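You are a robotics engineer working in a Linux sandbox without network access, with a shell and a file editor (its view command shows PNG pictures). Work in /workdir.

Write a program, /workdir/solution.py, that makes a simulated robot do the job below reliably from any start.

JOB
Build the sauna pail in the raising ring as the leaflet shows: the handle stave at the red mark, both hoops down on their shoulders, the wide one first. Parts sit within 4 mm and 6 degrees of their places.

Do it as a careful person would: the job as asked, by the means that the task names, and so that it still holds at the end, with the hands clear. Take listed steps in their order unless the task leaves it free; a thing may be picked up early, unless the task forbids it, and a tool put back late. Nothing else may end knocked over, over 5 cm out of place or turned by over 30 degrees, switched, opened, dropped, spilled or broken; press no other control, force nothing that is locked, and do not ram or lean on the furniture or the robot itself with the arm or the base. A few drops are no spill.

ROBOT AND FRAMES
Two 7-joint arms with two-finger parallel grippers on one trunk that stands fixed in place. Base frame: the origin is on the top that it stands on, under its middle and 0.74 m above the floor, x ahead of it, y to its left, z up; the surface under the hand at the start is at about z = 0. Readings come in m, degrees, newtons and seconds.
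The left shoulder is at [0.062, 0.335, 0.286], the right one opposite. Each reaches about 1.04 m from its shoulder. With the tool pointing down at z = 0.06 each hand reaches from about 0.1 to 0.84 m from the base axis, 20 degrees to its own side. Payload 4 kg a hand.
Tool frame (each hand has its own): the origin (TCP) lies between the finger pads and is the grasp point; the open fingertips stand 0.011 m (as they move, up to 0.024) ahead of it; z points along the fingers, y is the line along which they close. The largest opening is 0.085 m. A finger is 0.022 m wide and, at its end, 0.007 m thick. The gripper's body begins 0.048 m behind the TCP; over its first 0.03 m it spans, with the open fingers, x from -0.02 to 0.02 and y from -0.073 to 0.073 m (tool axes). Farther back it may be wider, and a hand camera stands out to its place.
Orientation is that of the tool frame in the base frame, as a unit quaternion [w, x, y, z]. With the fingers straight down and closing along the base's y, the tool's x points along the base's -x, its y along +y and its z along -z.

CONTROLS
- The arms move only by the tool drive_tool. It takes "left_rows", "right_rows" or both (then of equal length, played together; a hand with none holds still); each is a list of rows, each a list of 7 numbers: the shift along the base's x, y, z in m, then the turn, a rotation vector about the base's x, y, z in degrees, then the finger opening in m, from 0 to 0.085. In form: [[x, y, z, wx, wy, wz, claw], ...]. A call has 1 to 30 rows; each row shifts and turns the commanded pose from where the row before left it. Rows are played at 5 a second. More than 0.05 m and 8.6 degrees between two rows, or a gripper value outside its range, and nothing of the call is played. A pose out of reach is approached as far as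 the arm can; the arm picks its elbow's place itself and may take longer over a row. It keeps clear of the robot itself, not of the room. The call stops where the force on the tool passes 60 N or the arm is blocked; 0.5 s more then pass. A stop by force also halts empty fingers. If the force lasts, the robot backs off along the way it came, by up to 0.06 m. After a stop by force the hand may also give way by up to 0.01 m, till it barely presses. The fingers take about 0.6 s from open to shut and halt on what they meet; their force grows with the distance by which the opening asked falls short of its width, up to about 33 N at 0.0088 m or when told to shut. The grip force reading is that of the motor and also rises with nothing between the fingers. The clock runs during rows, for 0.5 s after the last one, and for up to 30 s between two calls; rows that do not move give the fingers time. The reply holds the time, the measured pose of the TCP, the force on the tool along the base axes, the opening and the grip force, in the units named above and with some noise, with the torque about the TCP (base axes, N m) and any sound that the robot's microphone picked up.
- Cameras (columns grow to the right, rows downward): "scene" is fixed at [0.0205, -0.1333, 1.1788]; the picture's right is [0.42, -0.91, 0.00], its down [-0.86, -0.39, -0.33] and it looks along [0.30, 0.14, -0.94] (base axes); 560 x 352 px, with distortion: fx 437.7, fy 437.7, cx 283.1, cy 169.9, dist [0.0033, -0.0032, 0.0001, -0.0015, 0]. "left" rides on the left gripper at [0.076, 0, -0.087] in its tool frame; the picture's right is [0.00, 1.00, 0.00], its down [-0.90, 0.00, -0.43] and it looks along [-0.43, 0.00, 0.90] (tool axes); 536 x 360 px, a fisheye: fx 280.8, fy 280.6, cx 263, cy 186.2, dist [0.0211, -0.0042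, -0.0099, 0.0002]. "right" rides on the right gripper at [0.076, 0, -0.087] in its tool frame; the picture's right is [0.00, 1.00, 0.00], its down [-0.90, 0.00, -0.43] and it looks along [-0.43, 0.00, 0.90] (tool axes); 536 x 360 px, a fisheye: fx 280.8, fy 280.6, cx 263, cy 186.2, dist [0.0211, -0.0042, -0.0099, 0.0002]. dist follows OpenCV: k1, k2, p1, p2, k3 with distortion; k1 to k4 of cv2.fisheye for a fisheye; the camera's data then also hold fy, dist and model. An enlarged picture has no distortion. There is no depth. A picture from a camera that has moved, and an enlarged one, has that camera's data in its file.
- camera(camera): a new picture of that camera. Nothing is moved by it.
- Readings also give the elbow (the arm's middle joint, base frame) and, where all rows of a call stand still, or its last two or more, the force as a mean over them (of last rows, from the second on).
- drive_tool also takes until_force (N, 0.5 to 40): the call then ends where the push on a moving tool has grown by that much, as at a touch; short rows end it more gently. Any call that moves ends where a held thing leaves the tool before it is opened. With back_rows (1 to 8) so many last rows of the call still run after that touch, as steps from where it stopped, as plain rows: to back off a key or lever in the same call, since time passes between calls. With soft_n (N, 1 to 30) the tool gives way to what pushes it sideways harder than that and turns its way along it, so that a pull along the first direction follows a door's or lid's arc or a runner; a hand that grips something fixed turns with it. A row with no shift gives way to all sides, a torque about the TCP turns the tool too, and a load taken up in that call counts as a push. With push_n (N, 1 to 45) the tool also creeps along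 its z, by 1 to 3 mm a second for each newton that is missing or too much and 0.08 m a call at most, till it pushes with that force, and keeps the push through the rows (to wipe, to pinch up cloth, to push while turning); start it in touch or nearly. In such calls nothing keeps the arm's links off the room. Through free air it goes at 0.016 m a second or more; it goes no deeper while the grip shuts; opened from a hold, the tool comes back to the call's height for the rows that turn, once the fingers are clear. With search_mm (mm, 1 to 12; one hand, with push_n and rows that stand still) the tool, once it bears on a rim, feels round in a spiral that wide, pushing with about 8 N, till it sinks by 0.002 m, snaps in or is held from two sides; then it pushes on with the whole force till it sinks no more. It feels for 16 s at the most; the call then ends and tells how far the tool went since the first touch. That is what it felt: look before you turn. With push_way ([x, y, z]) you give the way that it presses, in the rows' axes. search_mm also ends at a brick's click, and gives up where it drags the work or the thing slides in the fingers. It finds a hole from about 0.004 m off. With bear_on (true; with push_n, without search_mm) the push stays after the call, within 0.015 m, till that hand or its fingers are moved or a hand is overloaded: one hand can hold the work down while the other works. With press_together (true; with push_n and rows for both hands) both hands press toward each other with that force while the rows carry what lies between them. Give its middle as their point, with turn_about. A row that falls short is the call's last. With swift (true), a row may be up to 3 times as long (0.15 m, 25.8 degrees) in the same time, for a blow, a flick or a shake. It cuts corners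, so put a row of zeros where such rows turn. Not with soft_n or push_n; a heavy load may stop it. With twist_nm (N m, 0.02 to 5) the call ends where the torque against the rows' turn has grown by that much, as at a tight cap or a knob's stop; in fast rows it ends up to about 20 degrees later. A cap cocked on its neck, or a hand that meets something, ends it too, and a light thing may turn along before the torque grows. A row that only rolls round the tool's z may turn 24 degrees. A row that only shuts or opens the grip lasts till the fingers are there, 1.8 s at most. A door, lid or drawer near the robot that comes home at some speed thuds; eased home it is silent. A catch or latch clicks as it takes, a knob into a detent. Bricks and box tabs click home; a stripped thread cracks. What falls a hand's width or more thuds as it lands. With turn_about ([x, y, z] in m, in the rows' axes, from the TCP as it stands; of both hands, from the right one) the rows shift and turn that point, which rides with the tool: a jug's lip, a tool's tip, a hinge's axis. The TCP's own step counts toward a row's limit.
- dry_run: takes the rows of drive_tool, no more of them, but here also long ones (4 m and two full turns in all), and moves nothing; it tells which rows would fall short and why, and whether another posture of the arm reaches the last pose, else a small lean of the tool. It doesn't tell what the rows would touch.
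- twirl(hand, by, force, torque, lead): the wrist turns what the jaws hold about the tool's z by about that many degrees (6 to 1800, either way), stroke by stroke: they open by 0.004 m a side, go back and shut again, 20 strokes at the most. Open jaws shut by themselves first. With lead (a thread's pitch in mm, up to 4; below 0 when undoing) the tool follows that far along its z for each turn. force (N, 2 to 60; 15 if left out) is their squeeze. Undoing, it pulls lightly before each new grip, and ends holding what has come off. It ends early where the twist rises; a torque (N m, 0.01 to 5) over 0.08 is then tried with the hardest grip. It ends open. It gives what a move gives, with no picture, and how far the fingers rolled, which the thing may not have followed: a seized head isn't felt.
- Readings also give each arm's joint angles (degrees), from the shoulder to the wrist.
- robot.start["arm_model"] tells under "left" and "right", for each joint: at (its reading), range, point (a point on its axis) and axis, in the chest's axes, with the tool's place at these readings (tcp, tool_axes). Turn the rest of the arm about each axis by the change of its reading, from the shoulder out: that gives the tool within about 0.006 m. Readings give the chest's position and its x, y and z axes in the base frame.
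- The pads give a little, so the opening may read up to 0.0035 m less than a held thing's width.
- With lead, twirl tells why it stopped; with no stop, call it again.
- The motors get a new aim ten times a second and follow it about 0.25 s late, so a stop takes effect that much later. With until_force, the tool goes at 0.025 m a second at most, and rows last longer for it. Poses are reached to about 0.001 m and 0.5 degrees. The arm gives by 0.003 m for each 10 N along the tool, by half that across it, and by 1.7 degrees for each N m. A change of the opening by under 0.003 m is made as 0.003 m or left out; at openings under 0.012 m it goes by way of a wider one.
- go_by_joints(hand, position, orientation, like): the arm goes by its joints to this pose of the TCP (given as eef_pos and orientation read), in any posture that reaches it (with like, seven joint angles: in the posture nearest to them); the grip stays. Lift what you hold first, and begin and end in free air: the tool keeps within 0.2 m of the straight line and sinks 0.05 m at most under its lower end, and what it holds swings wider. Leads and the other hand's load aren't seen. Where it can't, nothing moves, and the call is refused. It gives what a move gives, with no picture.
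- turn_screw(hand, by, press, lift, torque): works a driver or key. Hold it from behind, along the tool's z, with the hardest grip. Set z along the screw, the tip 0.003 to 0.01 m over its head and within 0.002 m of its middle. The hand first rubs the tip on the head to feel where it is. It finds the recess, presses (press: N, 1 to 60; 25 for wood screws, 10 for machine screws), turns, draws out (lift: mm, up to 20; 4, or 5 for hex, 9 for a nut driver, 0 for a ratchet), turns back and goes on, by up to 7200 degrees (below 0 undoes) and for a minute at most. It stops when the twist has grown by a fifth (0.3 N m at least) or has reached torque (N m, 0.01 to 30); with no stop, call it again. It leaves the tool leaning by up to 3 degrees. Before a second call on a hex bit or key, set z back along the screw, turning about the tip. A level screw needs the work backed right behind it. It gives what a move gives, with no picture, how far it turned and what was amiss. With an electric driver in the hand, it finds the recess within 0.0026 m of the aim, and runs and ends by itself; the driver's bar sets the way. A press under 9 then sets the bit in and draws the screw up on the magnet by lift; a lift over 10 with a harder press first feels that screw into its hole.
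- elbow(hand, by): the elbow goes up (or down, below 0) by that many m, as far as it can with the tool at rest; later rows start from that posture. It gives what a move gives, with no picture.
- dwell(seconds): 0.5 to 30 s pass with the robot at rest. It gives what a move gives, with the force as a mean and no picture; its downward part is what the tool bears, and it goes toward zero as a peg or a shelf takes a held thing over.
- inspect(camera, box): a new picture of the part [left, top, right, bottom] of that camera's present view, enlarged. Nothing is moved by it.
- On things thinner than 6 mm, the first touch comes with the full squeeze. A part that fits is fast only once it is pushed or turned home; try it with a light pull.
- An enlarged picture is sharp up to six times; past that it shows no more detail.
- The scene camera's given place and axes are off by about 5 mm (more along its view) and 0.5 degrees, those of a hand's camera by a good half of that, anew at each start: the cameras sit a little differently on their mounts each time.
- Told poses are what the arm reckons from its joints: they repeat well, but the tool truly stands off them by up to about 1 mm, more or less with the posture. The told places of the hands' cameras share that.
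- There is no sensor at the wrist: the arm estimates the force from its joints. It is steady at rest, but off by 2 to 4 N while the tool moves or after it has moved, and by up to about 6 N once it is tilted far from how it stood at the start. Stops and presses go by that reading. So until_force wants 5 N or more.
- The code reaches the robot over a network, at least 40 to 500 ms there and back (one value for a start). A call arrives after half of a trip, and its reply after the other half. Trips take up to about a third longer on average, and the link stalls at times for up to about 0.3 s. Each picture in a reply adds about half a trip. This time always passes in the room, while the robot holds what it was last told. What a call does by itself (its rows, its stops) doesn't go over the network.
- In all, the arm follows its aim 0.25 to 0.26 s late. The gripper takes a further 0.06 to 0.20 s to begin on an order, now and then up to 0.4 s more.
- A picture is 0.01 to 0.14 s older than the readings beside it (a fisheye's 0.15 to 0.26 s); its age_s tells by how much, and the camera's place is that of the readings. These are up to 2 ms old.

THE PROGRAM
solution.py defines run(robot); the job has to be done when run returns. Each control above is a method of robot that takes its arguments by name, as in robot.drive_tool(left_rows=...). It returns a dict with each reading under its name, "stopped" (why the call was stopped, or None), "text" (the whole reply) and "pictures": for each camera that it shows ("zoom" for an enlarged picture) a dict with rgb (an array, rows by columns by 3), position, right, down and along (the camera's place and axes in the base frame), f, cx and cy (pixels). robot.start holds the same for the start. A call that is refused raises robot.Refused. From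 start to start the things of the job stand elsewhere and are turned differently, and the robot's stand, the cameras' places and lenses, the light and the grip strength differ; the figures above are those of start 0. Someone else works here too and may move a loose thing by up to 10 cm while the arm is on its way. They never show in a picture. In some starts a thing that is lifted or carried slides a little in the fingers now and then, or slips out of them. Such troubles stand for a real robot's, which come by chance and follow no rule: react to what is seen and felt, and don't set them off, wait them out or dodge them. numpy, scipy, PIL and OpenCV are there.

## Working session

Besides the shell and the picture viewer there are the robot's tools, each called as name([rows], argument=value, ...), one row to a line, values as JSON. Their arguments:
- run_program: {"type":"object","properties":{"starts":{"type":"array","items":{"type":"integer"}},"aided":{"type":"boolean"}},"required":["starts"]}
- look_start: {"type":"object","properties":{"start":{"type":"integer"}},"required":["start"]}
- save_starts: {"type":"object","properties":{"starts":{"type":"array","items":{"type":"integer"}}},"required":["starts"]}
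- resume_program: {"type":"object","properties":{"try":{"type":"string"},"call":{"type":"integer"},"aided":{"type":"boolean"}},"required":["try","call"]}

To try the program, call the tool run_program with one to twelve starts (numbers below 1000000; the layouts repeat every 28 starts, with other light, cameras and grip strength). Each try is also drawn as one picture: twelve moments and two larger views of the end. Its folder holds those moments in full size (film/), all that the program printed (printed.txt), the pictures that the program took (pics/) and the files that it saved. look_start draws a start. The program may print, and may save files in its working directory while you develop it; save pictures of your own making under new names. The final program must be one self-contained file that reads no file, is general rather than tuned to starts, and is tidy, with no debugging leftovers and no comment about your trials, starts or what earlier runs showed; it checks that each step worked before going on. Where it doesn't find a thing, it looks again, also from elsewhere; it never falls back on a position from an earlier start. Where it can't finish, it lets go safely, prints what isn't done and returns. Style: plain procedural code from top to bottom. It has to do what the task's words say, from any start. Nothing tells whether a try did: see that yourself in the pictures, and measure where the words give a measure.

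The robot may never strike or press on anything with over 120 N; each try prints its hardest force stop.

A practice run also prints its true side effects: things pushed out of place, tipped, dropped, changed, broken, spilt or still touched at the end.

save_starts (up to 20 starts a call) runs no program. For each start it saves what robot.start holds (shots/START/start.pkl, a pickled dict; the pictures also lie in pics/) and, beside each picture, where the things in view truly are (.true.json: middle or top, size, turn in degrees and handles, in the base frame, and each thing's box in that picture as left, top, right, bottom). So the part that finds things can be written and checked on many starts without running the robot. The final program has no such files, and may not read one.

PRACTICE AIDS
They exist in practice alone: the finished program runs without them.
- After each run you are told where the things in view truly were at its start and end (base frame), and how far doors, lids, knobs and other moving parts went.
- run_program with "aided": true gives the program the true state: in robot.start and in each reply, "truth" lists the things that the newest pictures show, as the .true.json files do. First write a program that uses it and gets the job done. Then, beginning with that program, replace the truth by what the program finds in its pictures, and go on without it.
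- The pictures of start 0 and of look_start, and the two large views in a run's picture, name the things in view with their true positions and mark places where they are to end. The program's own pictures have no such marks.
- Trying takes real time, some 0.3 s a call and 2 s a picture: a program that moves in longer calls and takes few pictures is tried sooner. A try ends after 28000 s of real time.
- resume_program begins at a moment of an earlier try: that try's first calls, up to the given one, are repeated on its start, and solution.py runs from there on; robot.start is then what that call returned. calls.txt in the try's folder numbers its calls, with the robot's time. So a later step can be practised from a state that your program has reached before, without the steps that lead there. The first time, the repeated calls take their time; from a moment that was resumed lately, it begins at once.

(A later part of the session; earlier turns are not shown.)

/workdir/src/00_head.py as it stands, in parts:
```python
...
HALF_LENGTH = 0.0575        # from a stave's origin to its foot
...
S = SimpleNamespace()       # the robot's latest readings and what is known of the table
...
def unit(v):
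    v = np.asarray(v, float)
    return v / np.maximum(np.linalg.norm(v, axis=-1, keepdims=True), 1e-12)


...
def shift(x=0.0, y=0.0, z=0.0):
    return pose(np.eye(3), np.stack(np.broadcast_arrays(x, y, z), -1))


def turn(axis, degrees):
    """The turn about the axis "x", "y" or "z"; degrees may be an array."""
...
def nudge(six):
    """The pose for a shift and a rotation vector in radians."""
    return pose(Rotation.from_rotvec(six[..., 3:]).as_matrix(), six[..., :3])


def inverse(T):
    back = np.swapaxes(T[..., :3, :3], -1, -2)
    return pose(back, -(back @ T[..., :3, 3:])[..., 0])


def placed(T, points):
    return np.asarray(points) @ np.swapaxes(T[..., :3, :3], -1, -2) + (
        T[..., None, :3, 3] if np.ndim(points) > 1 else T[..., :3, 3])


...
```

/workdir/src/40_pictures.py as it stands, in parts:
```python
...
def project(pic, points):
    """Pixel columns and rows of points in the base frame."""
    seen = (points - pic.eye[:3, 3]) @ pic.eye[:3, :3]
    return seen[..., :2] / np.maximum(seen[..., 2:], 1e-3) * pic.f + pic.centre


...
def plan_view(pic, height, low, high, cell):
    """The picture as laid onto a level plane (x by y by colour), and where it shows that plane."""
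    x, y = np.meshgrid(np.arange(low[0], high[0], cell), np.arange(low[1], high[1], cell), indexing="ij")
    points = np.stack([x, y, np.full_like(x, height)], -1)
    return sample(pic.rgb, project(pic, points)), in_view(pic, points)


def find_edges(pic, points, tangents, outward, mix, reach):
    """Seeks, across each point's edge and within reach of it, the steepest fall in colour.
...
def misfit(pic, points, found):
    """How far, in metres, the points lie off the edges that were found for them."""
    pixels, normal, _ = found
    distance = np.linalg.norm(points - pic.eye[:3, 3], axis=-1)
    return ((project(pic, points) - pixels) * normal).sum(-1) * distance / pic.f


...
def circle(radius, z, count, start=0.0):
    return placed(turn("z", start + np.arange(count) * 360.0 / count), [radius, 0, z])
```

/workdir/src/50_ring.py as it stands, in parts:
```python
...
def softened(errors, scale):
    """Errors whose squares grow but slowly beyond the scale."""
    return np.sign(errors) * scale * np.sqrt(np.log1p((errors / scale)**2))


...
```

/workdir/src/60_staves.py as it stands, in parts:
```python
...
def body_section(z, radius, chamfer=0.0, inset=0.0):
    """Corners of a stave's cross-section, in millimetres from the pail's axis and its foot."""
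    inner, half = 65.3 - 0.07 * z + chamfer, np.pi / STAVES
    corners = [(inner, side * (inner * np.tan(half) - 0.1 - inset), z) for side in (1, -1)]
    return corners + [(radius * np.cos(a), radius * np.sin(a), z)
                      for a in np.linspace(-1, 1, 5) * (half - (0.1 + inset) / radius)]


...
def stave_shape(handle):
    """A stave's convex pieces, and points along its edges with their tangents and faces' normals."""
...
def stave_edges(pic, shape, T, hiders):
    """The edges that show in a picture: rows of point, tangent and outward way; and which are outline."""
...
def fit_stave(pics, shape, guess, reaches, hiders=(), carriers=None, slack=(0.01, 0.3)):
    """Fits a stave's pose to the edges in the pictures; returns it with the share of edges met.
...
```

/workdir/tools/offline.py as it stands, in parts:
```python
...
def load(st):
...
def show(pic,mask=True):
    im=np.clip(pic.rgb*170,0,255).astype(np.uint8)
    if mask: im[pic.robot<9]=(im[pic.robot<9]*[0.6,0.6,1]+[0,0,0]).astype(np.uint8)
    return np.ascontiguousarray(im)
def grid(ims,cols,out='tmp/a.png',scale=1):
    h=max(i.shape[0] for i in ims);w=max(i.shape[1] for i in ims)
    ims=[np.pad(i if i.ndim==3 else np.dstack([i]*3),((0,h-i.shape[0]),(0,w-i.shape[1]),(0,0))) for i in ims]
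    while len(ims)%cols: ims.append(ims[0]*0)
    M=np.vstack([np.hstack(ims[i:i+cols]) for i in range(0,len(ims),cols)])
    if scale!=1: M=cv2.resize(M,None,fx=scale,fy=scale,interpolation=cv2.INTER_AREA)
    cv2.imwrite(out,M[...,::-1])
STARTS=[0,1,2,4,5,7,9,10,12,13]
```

View /workdir/tmp/a.png

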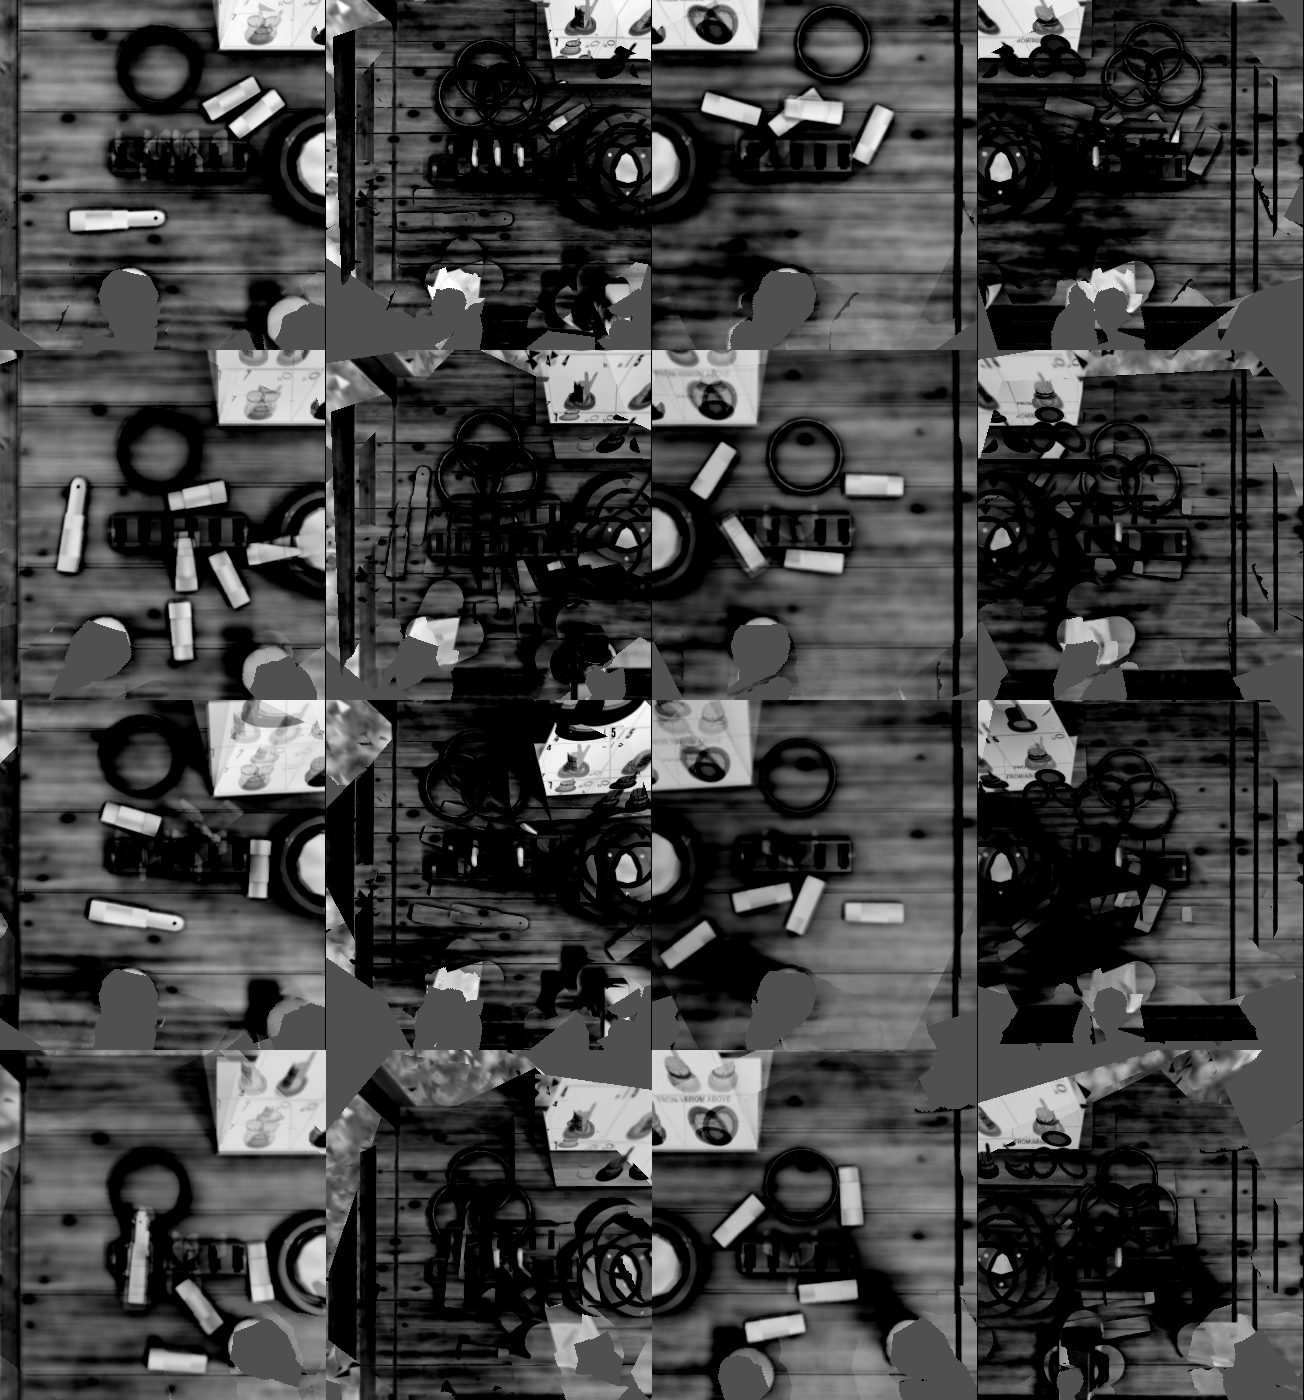

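```bash
cd /workdir && cat > src/65_spot.py <<'E'
# ---------------------------------------------------------------- finding staves

def paleness(pic, height, low, high, cell):
    """A plan of how much paler than the table things are at this height; NaN where not shown."""
    plan, shown = plan_view(pic, height, low, high, cell)
    return np.where(shown, np.log((plan[..., 2] + 0.02) / (np.median(pic.rgb[..., 2]) + 0.02)), np.nan)


def best_apart(scores, poses, least, distance):
    """The poses that score over the least, best first, without near repeats."""
    kept = []
    order = np.flatnonzero(scores > least)
    order = order[np.argsort(-scores[order])]
    while len(order):
        kept.append(poses[order[0]])
        near = np.linalg.norm(poses[order, :2, 3] - kept[-1][:2, 3], axis=1) < distance
        order = order[~(near & (np.abs(poses[order, :3, 2] @ kept[-1][:3, 2]) > 0.9))]
    return kept


def lying_guesses(pics, low, high):
    """Rough poses of pale boards of a stave's size that lie or lean within these bounds."""
    cell, rise, border = 0.003, 0.008, 24
    low, high = low - border * cell, high + border * cell
    slopes, pale = [], []
    for height in 0.01 + rise * np.arange(10):
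        plans = np.array([paleness(pic, height, low, high, cell) for pic in pics])
        slope = np.stack(np.gradient(ndimage.gaussian_filter(plans, (0, 0.7, 0.7)), axis=(1, 2)), -1)
        slope /= np.sqrt((slope**2).sum(-1, keepdims=True) + 0.08**2)
        views = np.maximum(np.isfinite(slope[..., 0]).sum(0), 1.5)
        slopes.append(np.nansum(slope, 0) / views[..., None])
        pale.append(np.nansum(plans, 0) / views)
    slopes, pale = np.array(slopes, np.float32), np.array(pale, np.float32)
    likely = ndimage.uniform_filter(pale[:6], (1, 7, 7)).max(0) > 0.0
    cells = np.argwhere(likely[border:-border, border:-border]) + border
    strides = np.array([pale.shape[2], 1, pale[0].size])
    along, across = np.linspace(-0.048, 0.048, 7), np.linspace(-0.011, 0.011, 3)
    sides = [(np.c_[0 * along, 0 * along + s * 0.0195, along], (0, s, 0)) for s in (1, -1)]
    sides += [(np.c_[0 * across, across, 0 * across + s * 0.057], (0, 0, s)) for s in (1, -1)]
    scores, poses = [], []
    for pitch, height in ((0, 0.01), (0, 0.02), (0, 0.037), (10, 0.019), (19, 0.028), (28, 0.036), (37, 0.043),
                          (10, 0.035), (20, 0.043)):
        for heading in np.arange(0, 360 if pitch else 180, 7.5):
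            T = shift(z=height) @ turn("z", heading) @ turn("y", 90 - pitch)

            def spots(points):
                steps = np.round((placed(T, points) - [0, 0, 0.01]) / [cell, cell, rise]).astype(int)
                return (steps @ strides)[:, None] + cells @ strides[:2]

            falls = [-slopes.reshape(-1, 2)[spots(points)].mean(0) @ unit((T[:3, :3] @ out)[:2]) for points, out in sides]
            inside = np.minimum(pale.ravel()[spots(along[:, None] * [0, 0, 1])], 0.3).mean(0)
            score = np.array([0.25, 0.25, 0.15, 0.15]) @ falls + 0.2 * np.minimum(*falls[:2]) + inside - 0.3
            good = score > 0.3
            scores.append(score[good])
            poses.append(shift(*(low + cell * cells[good]).T) @ T)
    return best_apart(np.concatenate(scores), np.concatenate(poses), 0.3, 0.025)


def standing_guesses(pics, low, high):
    """Rough poses of staves whose pale tops show at a stave's height within these bounds."""
    cell, scores, poses = 0.002, [], []
    x, y = np.mgrid[-12:13, -12:13] * cell
    for height in (0.114, 0.122):
        plans = np.array([paleness(pic, height, low, high, cell) for pic in pics])
        top = np.where(np.isfinite(plans).sum(0) > 1, np.fmin.reduce(plans), 0).clip(-0.2, 0.5)
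        for heading in np.arange(0.0, 180.0, 15.0):
            T = turn("z", heading)
            across, along = np.abs(x * T[0, 0] + y * T[1, 0]), np.abs(x * T[0, 1] + y * T[1, 1])
            core, halo = (across < 0.003) & (along < 0.015), (across > 0.007) & (across < 0.012) & (along < 0.02)
            score = cv2.filter2D(top, -1, core / core.sum() - 0.7 * halo / halo.sum())
            cells = np.argwhere(score > 0.15)
            scores.append(score[score > 0.15])
            poses.append(shift(*(low + cell * cells).T, height - HALF_LENGTH) @ T)
    return best_apart(np.concatenate(scores), np.concatenate(poses), 0.15, 0.02)
E
cat > tmp/v3.py <<'E'
exec(open('tools/offline.py').read())
SH={False:stave_shape(False),True:stave_shape(True)}
print(len(SH[False].edges))
for st in STARTS:
    P,truth=load(st)
    C=np.array([t['centre'] for t in truth[:11]]); hit=set()
    for half in (0,1):
        pics=P['survey'][3*half:3*half+3]
        lo=np.array([0.0,S.ring[1,3]-0.62*half]);hi=np.array([0.62,lo[1]+0.62])
        t0=time.time(); g=lying_guesses(pics,lo,hi); t1=time.time(); g2=standing_guesses(pics,lo,hi); t2=time.time()
        s=''
        for gg in (g,g2):
          for T in gg:
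            d=np.linalg.norm(C-T[:3,3],axis=1); k=d.argmin()
            if d[k]<(0.045 if k==0 else 0.02): hit.add(k); s+=' %d(%.0f)'%(k,d[k]*1000)
            else: s+=' -'
          s+=' |'
        print(st,half,'%.1f %.1f'%(t1-t0,t2-t1),s)
    print('   missed',[(k,truth[k]['tilt'],truth[k]['centre']) for k in range(11) if k not in hit])
E
python3 tmp/v3.py 2>&1 | tail -40
```

```text
496
0 0 3.0 0.4  5(3) 4(4) 0(39) - - - - - - 0(13) - - - - 0(45) 0(34) - - 0(16) - - - - - - - - 0(32) - - - - - - 0(42) - - - - - - - - - - - - - - - - - - - - - - - - - - - - - - - - - - - - - - | 1(4) 2(4) 3(6) - - - - - - - - - - - - - - - - - - - - - - - - - - - - - - - - - - - - - - - - - - - 1(20) - - - - 2(20) - - - - - - - - - - - - - - - - - - - - - - - - - - - - - - - - - - - - - - - - - - - - - - - - - - - - - - - - - - - - - - - - - - - - - - - - - - - - |
0 1 3.3 0.4  6(4) 10(3) 9(2) 9(19) 8(4) - - - - - - - - - - - - - - - - - - - - - - - - - - - - - - - - - - - - - 8(15) - - - - - - - - - - - - - - - 9(18) | 7(6) - - - - - - - - - - - - - - - - - - - - - - - - - - - - - - - - - - - - - - - - - - - - - - - - - - - - - - - - - - - - - - - - - - - - - - - - - - - - - - - - - - - - - - - - - - - - - - - - - - - - - - - - - - - - - - - - |
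   missed []
1 0 2.5 1.2  5(6) 4(1) 0(37) - 4(15) 0(8) - - 0(35) - - - - 0(34) - - - - - - - - - - - - - - 0(42) 4(15) - - 0(38) 4(16) - - - - - - - - - - - - - - - - - - - - - - - - - - - - - - - - - - - - - - | 2(4) 3(5) 1(4) - - - - - - - - - - - - - - - - - - - - - - - - - - - - - - - - - - - - - - - - - - - - - - - - - - - - - - - - - - - - - - - - - - - - - - - - - - - - - - - - - - - - - - - - - - - - - - - - - - - - - - - - - 2(19) - - - - - - - - - - - - - - - - - - - - - - - - - - - - - - - - - - - - - - - - - - - - - - - - - - - - - - - - - - - - - - - - - - - - - - - |
1 1 2.4 0.6  7(4) 8(4) 6(4) - - - - - - - - - - - - - - - - - - - - - - - - - - - - - - - - - - - - - - - - - - - - - - - - - - - - - - - - - - - - - - | - 10(6) - - - 9(5) - - - - - - - - - - - - - - - - - - - - - - - - - - - - - - - - - - - - - - - - - - - - - - - - - - - - - - - - - - - - - - - - - - - 10(18) - - - - - - - - - - - - - - - - - - - - - - - - - - - - - - - - - - - - - - - - - - - - - - - - - - - - - - - - - - - - - - - - - - - - - - - - - - - - - - |
   missed []
2 0 2.6 0.3  4(4) 3(5) 1(2) 0(33) - - 0(8) 0(21) - - 1(9) - - 0(40) - - - - - 0(33) - - - - 0(41) - - - - - - - - - - - - - 1(17) - - - - - - - - - - - - - - - | 2(6) 5(6) - - - - - - - - - - - - - - - - - - - - - - - - - - - - - - - - - - - - - - - - - - - - - - - - - - - - - - - - - - - - - - - - - - - - - - - - - - - - - - - - - - - - - - - - - - - - - - - - - - - - - - - - - - - - - - - - - - - - - - - - - - - - - - |
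2 1 2.5 0.4  7(4) 10(4) 9(3) 6(3) 8(7) - - - - - - - - - - - - - - - - - - - - - - - - - - - - - - - - - - - - - - - - - - - - - - - - - - - - | - - - - - - - - - - - - - - - - - - - - - - - - - - - - - - - - - - - - - - - - - - - - - - - - - - - - - - - - - - - - - - - - - - - - - - - - - - - - - - - - - - - - - - - - - - - - - - - - - - - - - - - - - - - - - - - - - - - - - - - - - - - - - - - - - - - - |
   missed []
4 0 2.9 0.3  3(4) 1(4) 2(6) 0(36) 5(4) - 0(39) - 0(5) - - 2(5) - - - - 0(39) - - - - 2(5) - - - - - - - - - - - - - - - - - - - - - - - - - - - - | 4(10) - - - - - - - - - - - - - - - - - - - - - - - - - - - - - - - - - - - - - - - - - - - - - - - - - - - - - - - - - - - - - - - - - - - - - - - - - - - - - - - - - - - - - - - - - - - - - - - - - - - - - |
4 1 2.6 0.4  6(4) 9(4) 10(4) - - - - - - - - - - - - - - - - - - - - - - - - - - - - - - - - - - - - - - | 7(6) 8(5) - - - - - - - - - - - - - - - - - - - - - - - - - - - - - - - - - - - - - - - - - - - - - - - - 7(17) - - - - - - - - - - - - - - - - - 8(19) - - - - - - - - - - - - - - - - - - - - - - - - - - - - - - - - - - - - - - - - - - - - - - |
   missed []
5 0 2.8 0.3  2(4) 4(4) 1(4) 5(3) 0(36) 3(6) 3(12) 5(14) - - 0(35) 0(10) - - - - - - 5(11) - - - - - - - - - - - - 0(45) - - - 0(33) - - - - - - - - - - - - - - - - - - - - - - - - - - - - - - - 0(36) - - - - | - - - - - - - - - - - - - - - - - - - - - - - - - - - - - - - - - - - - - - - - - - - - - - - - - - - - - - - - - - - - - - - - - - - - - - - - - - - - - - - - - - - - - - - - - - - - - - - - - - - - - - - - - - - - - - - - - - - |
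5 1 2.6 0.4  10(3) 6(3) 7(5) 9(4) - 7(9) 7(14) - - - - - 7(19) - - - - - - - - - - - - - - - - - - - - - 7(12) - - - - - - - - - - - | 8(6) - - - - - - - - - - - - - - - - - - - - - - - - - - - - - - - - - - - - - - - - - - - - - - - - - - - - - - - - - - - - - - - - - - - - - - - - - - - - - - - - - - - - - - - - - - - - - - - - - - - - - - - - - - - |
   missed []
7 0 2.8 0.5  5(3) 4(4) 2(5) 1(5) 0(37) - - - - 1(11) - - 1(18) - 0(12) 1(20) - - 1(17) 0(43) - - - - - - - - - - - - - - - - - - - 0(31) - - - - - - - - - - - - 0(16) - - - - - - - - - - - - - - - - - - - - - - - - - - - - - - - - - - - 1(6) - - - - - - | 3(5) - - - - - - - - - - - - - - - - - - - - - - - - - - - - - - - - - - - - - - - - - - - - - - - - - - - - - - - - - - - - - - - - 3(20) - - - - - - - - - - - - - - - - - - - - - - - - - - - - - - - - - - - - - - - - - - - - - - - - - - - - - - - - - - - - - - - - - - - - - - - - - - - - - |
7 1 2.3 0.4  6(4) 9(3) 10(4) - - - - - - - - - - - - - - - - - - - - - - - - - - - - - - - - - - - - - - - - - - - - - - - - - - - - - - - - - - - - - - - - - | - 7(7) 8(6) - - - - - - - - - - - - - - - - - - - - - - - - - - - - - - - - - - - - - - - - - - - - - - - - - - - - - - - - - - - - - - - - - - - - - - - - - - - - - - - - - - - - - - - - - - - - - - - - - - - - - - - - - - - - - - - - - - - - - - - - - - - - 7(17) - - - - - - - - - - - - - - - - - |
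   missed []
9 0 2.4 0.5  2(4) 5(4) 0(36) - 0(10) - - - 0(17) 0(44) 0(38) - 0(36) - 0(38) - - - 0(38) - - - - - - - - - - - - - - - - - - - - - - - - - - - - - - - - - - - - - - - - - - | 3(5) 4(5) 1(5) - - - - - - - - - - - - - - - - - - - - - - - - - - - - - - - - - - - - - - - - - - - - - - - - - - - - - - - 4(18) - - - - - - 3(20) - 1(20) - - - - - - - - - - - - - - - - - - - - - - - - - - - - - - - - - - - - - - - - - - - - - - - - - - - - - - - - - - - - - |
9 1 2.4 0.3  6(3) 9(3) 7(3) 10(4) - - - - - - - - - - - - - - - - - - - - - - - - - - - - - - - - - - - - - - - - - - | - - - - 8(6) - - - - - - - - - - - - - - - - - - - - - - - - - - - - - - - - - - - - - - - - - - - - - - - - - - - - - - - - - - - - - - - - - - - - - - - - - - - - - - - - - - - - - - - - - - - - - - - - - - - - - - - - - - - - - - - - - - - - - - - - - - - - - - - |
   missed []
10 0 2.5 0.3  3(2) 5(5) 0(36) 4(5) 4(13) - - - - 0(11) - - 3(8) - - - - - 0(16) - 0(37) - - - - - - - - - - - - - - 0(41) - - - - - 0(41) - - - - - - - - - - - - | 2(5) 1(5) - - - - - - - - - - - - - - - - - - - - - - - - - - - - - - - - - - - - - - - - - - - - - - - - - - 1(20) - - - - - - - - - - - - - - - - - - - - - - - - - - - - |
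10 1 2.5 0.3  10(3) 6(4) 7(3) - - - - - - - - - - - - - - - - - - - - - - - - - - - - | 8(5) - - - 9(5) - - - - - - - - - - - - - - - - - - - - - - - - - - - - - - - - - - 8(19) - - - - - - - - - - - - - - - - - - - - - - - - - - - - - - - - - - - - - - - - - - - - - - - - - - - - - - - - - - - |
   missed []
12 0 2.8 0.4  5(3) 2(5) 1(3) 3(4) 0(41) - - - - - - - - 1(16) - - 0(13) - - - - - - - - 0(32) - - - - - - 1(13) - - - - - - - - - - - - - - 0(33) - - - - - - - - - 0(35) - - - - | 4(4) - - - - - - - - - - - - - - - - - - - - - - - - - - - - - - - - - - - - - - - - - - - - - - - - - - - - - - - - - - - - - - - - - - - - - - - - - - - - - - - - - - - - - - - - - - - - - - - - |
12 1 2.8 0.3  8(3) 10(4) 6(3) 7(3) - - - - - - 7(11) - - - - - - - - - - - - - - - 7(11) - - - - - - - - - - - - - - - - - - - | - - - 9(6) - - - - - - - - - - - - - - - - - - - - - - - - - - - - - - - - 9(19) - - - - - - - - - - - - - - - - - - - - - - - - - - - - - - - - - - - - - - - - - - - - - - - - - - - - - - - - - - - - - - - - - - - - - - - - - - - - - |
   missed []
13 0 2.5 0.4  5(7) 1(6) 4(6) 0(38) - 0(31) 0(3) - - - - 0(13) - 0(34) 0(28) - - 0(25) - - - - 0(11) - - - - - - - - - - - - - - - - - - - - - - - - - - - - | - 2(4) 3(4) - - - - - - - - - - - - - - - - - - - - - - - - - - - - - - - - - - - - - 2(17) - - - - - - - - - - - - - - - - - - - - - - - 3(19) 0(33) - - - - - - - - - - - - - - - - - - - 0(30) - - - - - - - - - - - - - - - - - - - - - - - - - - - - - - - - - 0(40) - - - - - - - - - - - - - - - - |
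13 1 2.9 0.4  6(4) 7(4) 9(13) 10(5) - - - - - - - - - - - - - - - - - - - - - - - - - - - - - - - - - - - - - - - - - - | 8(7) - - - - - - - - - - - - - - - - - - - - - - - - - - - - - - - - - - - - - - - - - - - - - - - - - - - - - - - - - - - - - - - - - - - - - - - - - - - - - - - - - - - - - - - - 8(15) - - - - - - - - - - - - - - - - - - - - - - - - - - - - - - - - - |
   missed []
```

```bash
cd /workdir && cat >> tools/offline.py <<'E'
def overlay(pic,items,scale=1,hiders=()):
    im=show(pic,False)
    if scale!=1: im=cv2.resize(im,None,fx=scale,fy=scale,interpolation=cv2.INTER_CUBIC)
    for shape,T in items:
        e,o=stave_edges(pic,shape,T,hiders)
        for uv,oo in zip((project(pic,placed(T,e[:,0]))+0.5)*scale-0.5,o):
            cv2.circle(im,tuple(np.round(uv).astype(int)),1 if scale>1 else 0,(0,0,255) if oo else (255,0,0),-1)
    return im
def crop(im,pic,point,half,scale=1):
    c=(project(pic,np.asarray(point))*scale).astype(int); im=np.pad(im,((half,half),(half,half),(0,0)))
    c=np.clip(c,0,im.shape[0]-2*half)
    return im[c[1]:c[1]+2*half,c[0]:c[0]+2*half]
E
cat > tmp/v4.py <<'E'
exec(open('tools/offline.py').read())
SH={False:stave_shape(False),True:stave_shape(True)}
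R={}
for st in STARTS:
    P,truth=load(st)
    if 'close0' not in P: continue
    pics=P['close0']; c=np.array(truth[0]['centre'])
    g=lying_guesses(P['survey'][:3],c[:2]-0.05,c[:2]+0.05)[0]
    g=shift(z=-0.004)@g
    t0=time.time()
    res=[]
    for v in TURNED_OVER:
        T,q=fit_stave(pics,SH[True],g@v,(0.006,0.004,0.003,0.002,0.0015,0.001))
        T2,q2=fit_stave(pics,SH[False],g@v,(0.006,0.004,0.003,0.002,0.0015,0.001))
        res.append((q,q2,T))
    k=np.argmax([r[0] for r in res]); T=res[k][2]
    print(st,truth[0]['tilt'],np.round([r[:2] for r in res],2).T.tolist(),(placed(T,[0,0,0.036])-c).round(4),np.degrees(np.arccos(T[2,2])).round(1),np.sign(T[2,0]),'%.2f'%(time.time()-t0))
    R[st]=(pics,T)
pickle.dump(R,open('tmp/handles.pkl','wb'))
grid([crop(overlay(p,[(SH[True],R[st][1])],2),p,placed(R[st][1],[0,0,0.09]),200,2) for st in list(R)[-6:] for p in R[st][0]],4)
E
python3 tmp/v4.py 2>&1 | tail -40
```

```text
0 95 [[0.37, 0.31, 0.59, 0.4], [0.4, 0.34, 0.68, 0.44]] [-0.     -0.0001  0.0012] 90.7 -1.0 0.16
1 95 [[0.59, 0.44, 0.27, 0.24], [0.62, 0.38, 0.3, 0.3]] [0.0009 0.0016 0.0006] 90.7 -1.0 0.18
2 95 [[0.3, 0.25, 0.51, 0.33], [0.34, 0.3, 0.57, 0.4]] [-0.001   0.0001 -0.0004] 91.3 -1.0 0.17
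4 95 [[0.27, 0.29, 0.3, 0.35], [0.29, 0.33, 0.39, 0.42]] [ 0.0012 -0.0004  0.001 ] 93.2 1.0 0.17
5 95 [[0.32, 0.28, 0.59, 0.36], [0.37, 0.34, 0.63, 0.36]] [0.0003 0.0001 0.0017] 90.6 -1.0 0.17
7 95 [[0.33, 0.21, 0.58, 0.41], [0.31, 0.3, 0.58, 0.43]] [-0.0003 -0.0006  0.0008] 91.1 -1.0 0.15
9 95 [[0.34, 0.31, 0.6, 0.4], [0.38, 0.35, 0.68, 0.42]] [-0.0003  0.0002  0.    ] 90.9 -1.0 0.17
10 95 [[0.26, 0.28, 0.59, 0.37], [0.33, 0.26, 0.66, 0.36]] [0.0003 0.0003 0.0012] 90.3 -1.0 0.16
12 95 [[0.3, 0.18, 0.46, 0.34], [0.35, 0.29, 0.5, 0.29]] [-0.0006  0.0009 -0.0003] 89.8 -1.0 0.17
13 86 [[0.21, 0.31, 0.33, 0.43], [0.21, 0.37, 0.35, 0.44]] [-0.0019  0.0036 -0.0012] 88.8 1.0 0.18
```

View /workdir/tmp/a.png

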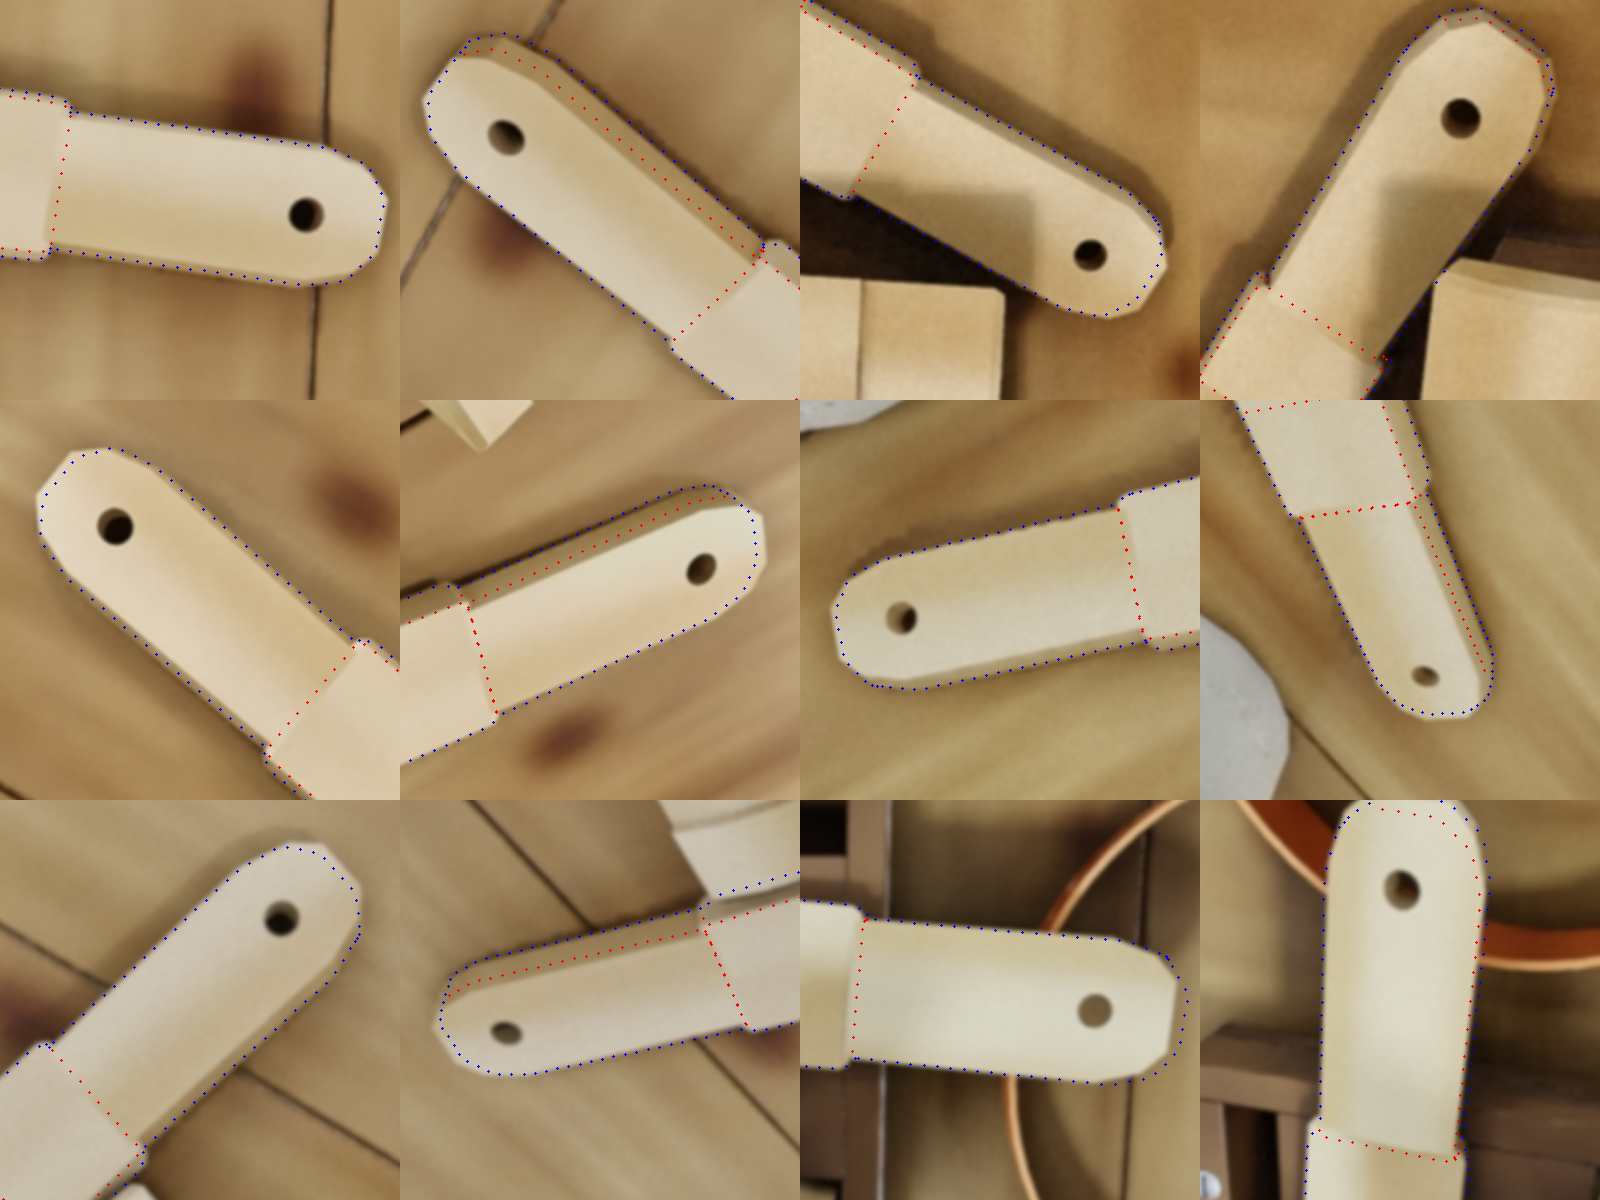

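```bash
cd /workdir && cat > tmp/v5.py <<'E'
exec(open('tools/offline.py').read())
R=pickle.load(open('tmp/handles.pkl','rb')); R.pop(4)
names='i0 i1 o0 o1 w0 w1 w2 w3 z1 z2 z3 tz tr ti ts fz fr fi fs R2a R2b R3a R3b z1b z2b'.split()
p0=np.array([57.5,55.5,66,64,15.5,15.5,12.5,7,172,182,187, 3,2.3,1,1, 3.5,1.5,1.5,2.5, 74.2,71.8,69.1,67.5,29.8,84])
def pieces(p):
    d=dict(zip(names,p)); g=SimpleNamespace(**d)
    def nk(z,w):
        t=(z-115)/72
        return [(x,y,z) for x in (g.i0+(g.i1-g.i0)*t,g.o0+(g.o1-g.o0)*t) for y in(-w,w)]
    return [body_section(0,76.5-g.fr,g.fi,g.fs)+body_section(g.fz,76.5)+body_section(g.z1b,76.5),body_section(g.z1b,g.R2a)+body_section(g.z2b,g.R2b),
      body_section(g.z2b,g.R3a)+body_section(115-g.tz,g.R3b)+body_section(115,g.R3b-g.tr,g.ti,g.ts), nk(115,g.w0)+nk(g.z1,g.w1)+nk(g.z2,g.w2)+nk(g.z3,g.w3)]
def verts(p): return placed(inverse(SEATED),np.vstack(pieces(p))/1000)
def build(p):
    planes=[];edges=[];idx=[];off=0
    for piece in pieces(p):
        corners=placed(inverse(SEATED),np.array(piece)/1000); hull=ConvexHull(corners); planes.append(hull.equations)
        for face,k in np.argwhere(hull.neighbors>np.arange(len(hull.neighbors))[:,None]):
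            normals=hull.equations[[face,hull.neighbors[face,k]],:3]; ij=np.delete(hull.simplices[face],k); a,b=corners[ij]
            count=int(np.linalg.norm(b-a)/0.002+0.3)*int(normals[0]@normals[1]<0.999)
            for n in range(count): edges.append([a+(b-a)*(n+.5)/count,unit(b-a),*normals]); idx.append((ij[0]+off,ij[1]+off,(n+.5)/count))
        off+=len(corners)
    return SimpleNamespace(planes=planes,edges=np.array(edges)),np.array(idx)
p=p0.copy(); poses={st:R[st][1] for st in R}
for reach in (0.002,0.002,0.0015,0.0015,0.001,0.001,0.001,0.0008,0.0008):
    sh,idx=build(p); obs=[]
    for k,st in enumerate(R):
        T=poses[st]
        for pic in R[st][0]:
            e,o=stave_edges(pic,sh,T,()); ii=[np.flatnonzero((sh.edges[:,0]==q).all(1))[0] for q in e[:,0]]
            f=find_edges(pic,placed(T,e[:,0]),e[:,1]@T[:3,:3].T,e[:,2]@T[:3,:3].T,np.zeros((len(e),3)),reach)
            obs.append((k,st,pic,idx[ii],f))
    def res(x):
        V=verts(x[:len(p)]); r=[]
        for k,st,pic,ix,f in obs:
            X=V[ix[:,0].astype(int)]*(1-ix[:,2:])+V[ix[:,1].astype(int)]*ix[:,2:]
            r.append(misfit(pic,placed(poses[st]@nudge(x[len(p)+6*k:][:6]/[1000,1000,1000,100,100,100]),X),f)*np.clip(f[2]/0.1,0,1)*1000)
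        r=softened(np.concatenate(r),reach*400)
        return np.r_[r,(x[:len(p)]-p0)*np.r_[[0.3]*11,[0.7]*14]]
    s=least_squares(res,np.r_[p,np.zeros(6*len(R))],max_nfev=6); p=s.x[:len(p)]
    for k,st in enumerate(R): poses[st]=poses[st]@nudge(s.x[len(p)+6*k:][:6]/[1000,1000,1000,100,100,100])
print(dict(zip(names,p.round(1).tolist())))
sh,_=build(p)
for st in R: print(st,fit_stave(R[st][0],sh,poses[st],[0.001])[1].round(2),placed(poses[st],verts(p))[:,2].min().round(4),end=' ; ')
grid([crop(overlay(pc,[(sh,poses[st])],2),pc,placed(poses[st],[0,0,z]),200,2) for st in (5,9,13) for pc in R[st][0] for z in (-0.02,0.09)],4)
E
python3 tmp/v5.py 2>&1 | tail -40
```

```text
{'i0': 57.2, 'i1': 54.2, 'o0': 69.0, 'o1': 65.2, 'w0': 14.0, 'w1': 14.4, 'w2': 11.5, 'w3': 6.3, 'z1': 173.0, 'z2': 182.7, 'z3': 187.8, 'tz': 1.2, 'tr': 2.2, 'ti': 2.8, 'ts': 0.6, 'fz': 3.1, 'fr': 2.0, 'fi': -0.6, 'fs': 1.7, 'R2a': 74.5, 'R2b': 71.9, 'R3a': 69.3, 'R3b': 67.5, 'z1b': 30.2, 'z2b': 84.5}
0 0.79 -0.0038 ; 1 0.59 -0.0015 ; 2 0.66 -0.005 ; 5 0.72 -0.0028 ; 7 0.63 -0.0035 ; 9 0.79 -0.0046 ; 10 0.69 -0.0045 ; 12 0.55 -0.0065 ; 13 0.4 0.0211 ; 
```

View /workdir/tmp/a.png

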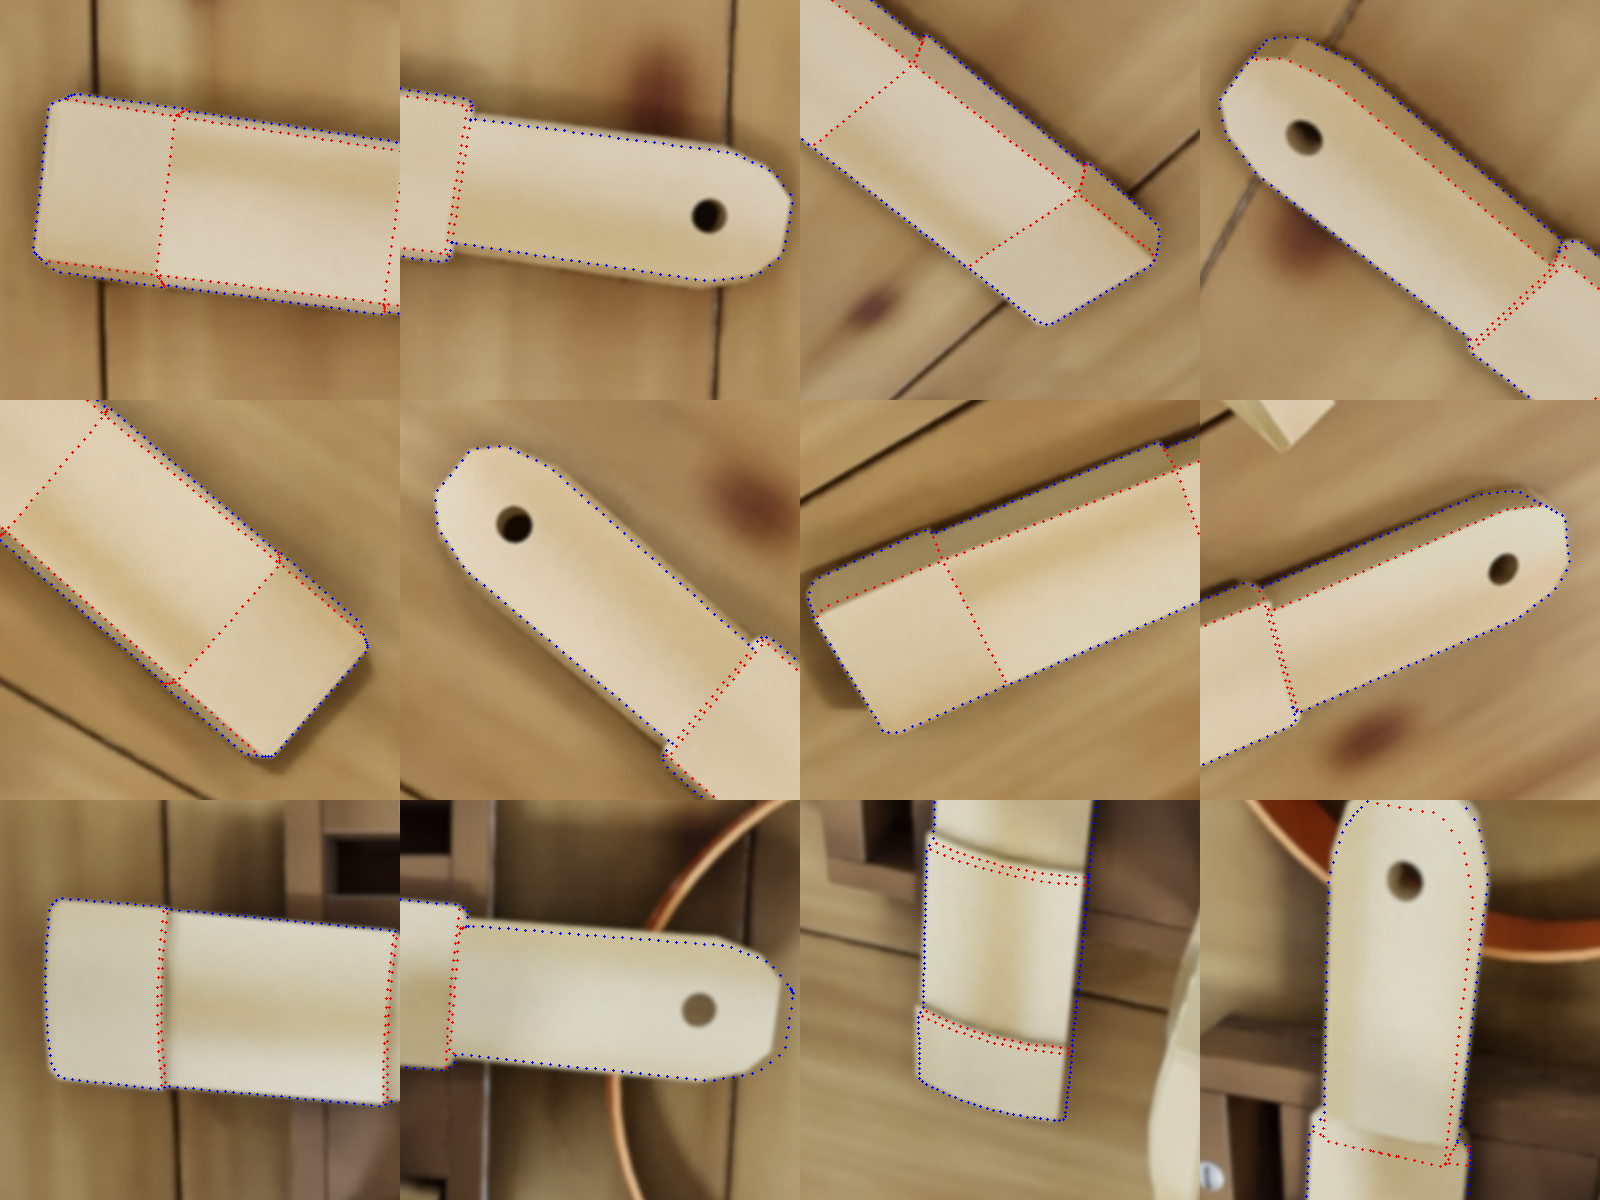

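```bash
cd /workdir && python3 - <<'E'
s=open('tmp/v5.py').read()
s=s.replace("z1b z2b'","z1b z2b dw sag'").replace("29.8,84])","29.8,84,2,1.5])").replace("[57.5,55.5,66,64,15.5,15.5,12.5,7,","[57.2,54.5,66,64,14,14,11.5,6.3,")
s=s.replace("return [(x,y,z) for x in (g.i0+(g.i1-g.i0)*t,g.o0+(g.o1-g.o0)*t) for y in(-w,w)]",
"i,o=g.i0+(g.i1-g.i0)*t,g.o0+(g.o1-g.o0)*t\n        return [(i,y,z) for y in(-w,w)]+[(o-g.sag*u*u*(w/14)**2,u*w*(1+g.dw/14),z) for u in (-1,-.5,0,.5,1)]")
s=s.replace("[0.7]*14","[0.7]*16")
s=s.replace("    return SimpleNamespace(planes=planes,edges=np.array(edges)),np.array(idx)","    edges=np.array(edges); keep=sum((edges[:,0]@P[:,:3].T+P[:,3]).max(1)<0.0001 for P in planes)<2\n    return SimpleNamespace(planes=planes,edges=edges[keep]),np.array(idx)[keep]")
s=s.replace("p=p0.copy(); poses={st:R[st][1] for st in R}","p=p0.copy(); poses={st:R[st][1] for st in R}\nsh,_=build(p)\nposes[13]=max((fit_stave(R[13][0],sh,shift(z=dz)@poses[13],(0.004,0.003,0.002,0.0015,0.001)) for dz in (-0.004,0,0.004,0.008)),key=lambda r:r[1])[0]")
s=s.replace("return np.r_[r,","low=[(placed(poses[st]@nudge(x[len(p)+6*k:][:6]/[1000,1000,1000,100,100,100]),V)[:,2].min())*2000 for k,st in enumerate(R) if st!=13]\n        return np.r_[r,low,")
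open('tmp/v5.py','w').write(s)
E
python3 tmp/v5.py 2>&1 | tail -40
```

```text
{'i0': 57.2, 'i1': 53.9, 'o0': 64.9, 'o1': 60.9, 'w0': 14.0, 'w1': 14.3, 'w2': 11.5, 'w3': 6.3, 'z1': 172.6, 'z2': 182.5, 'z3': 187.7, 'tz': 1.9, 'tr': 1.9, 'ti': 0.2, 'ts': 0.6, 'fz': 3.4, 'fr': 2.4, 'fi': -0.2, 'fs': 1.8, 'R2a': 74.8, 'R2b': 71.5, 'R3a': 69.3, 'R3b': 67.6, 'z1b': 30.3, 'z2b': 84.0, 'dw': 2.0, 'sag': -0.1}
0 0.87 -0.0005 ; 1 0.71 -0.0013 ; 2 0.75 -0.0013 ; 5 0.84 -0.0003 ; 7 0.79 -0.0006 ; 9 0.87 -0.0013 ; 10 0.85 -0.0007 ; 12 0.72 -0.0021 ; 13 0.55 0.0253 ; 
```

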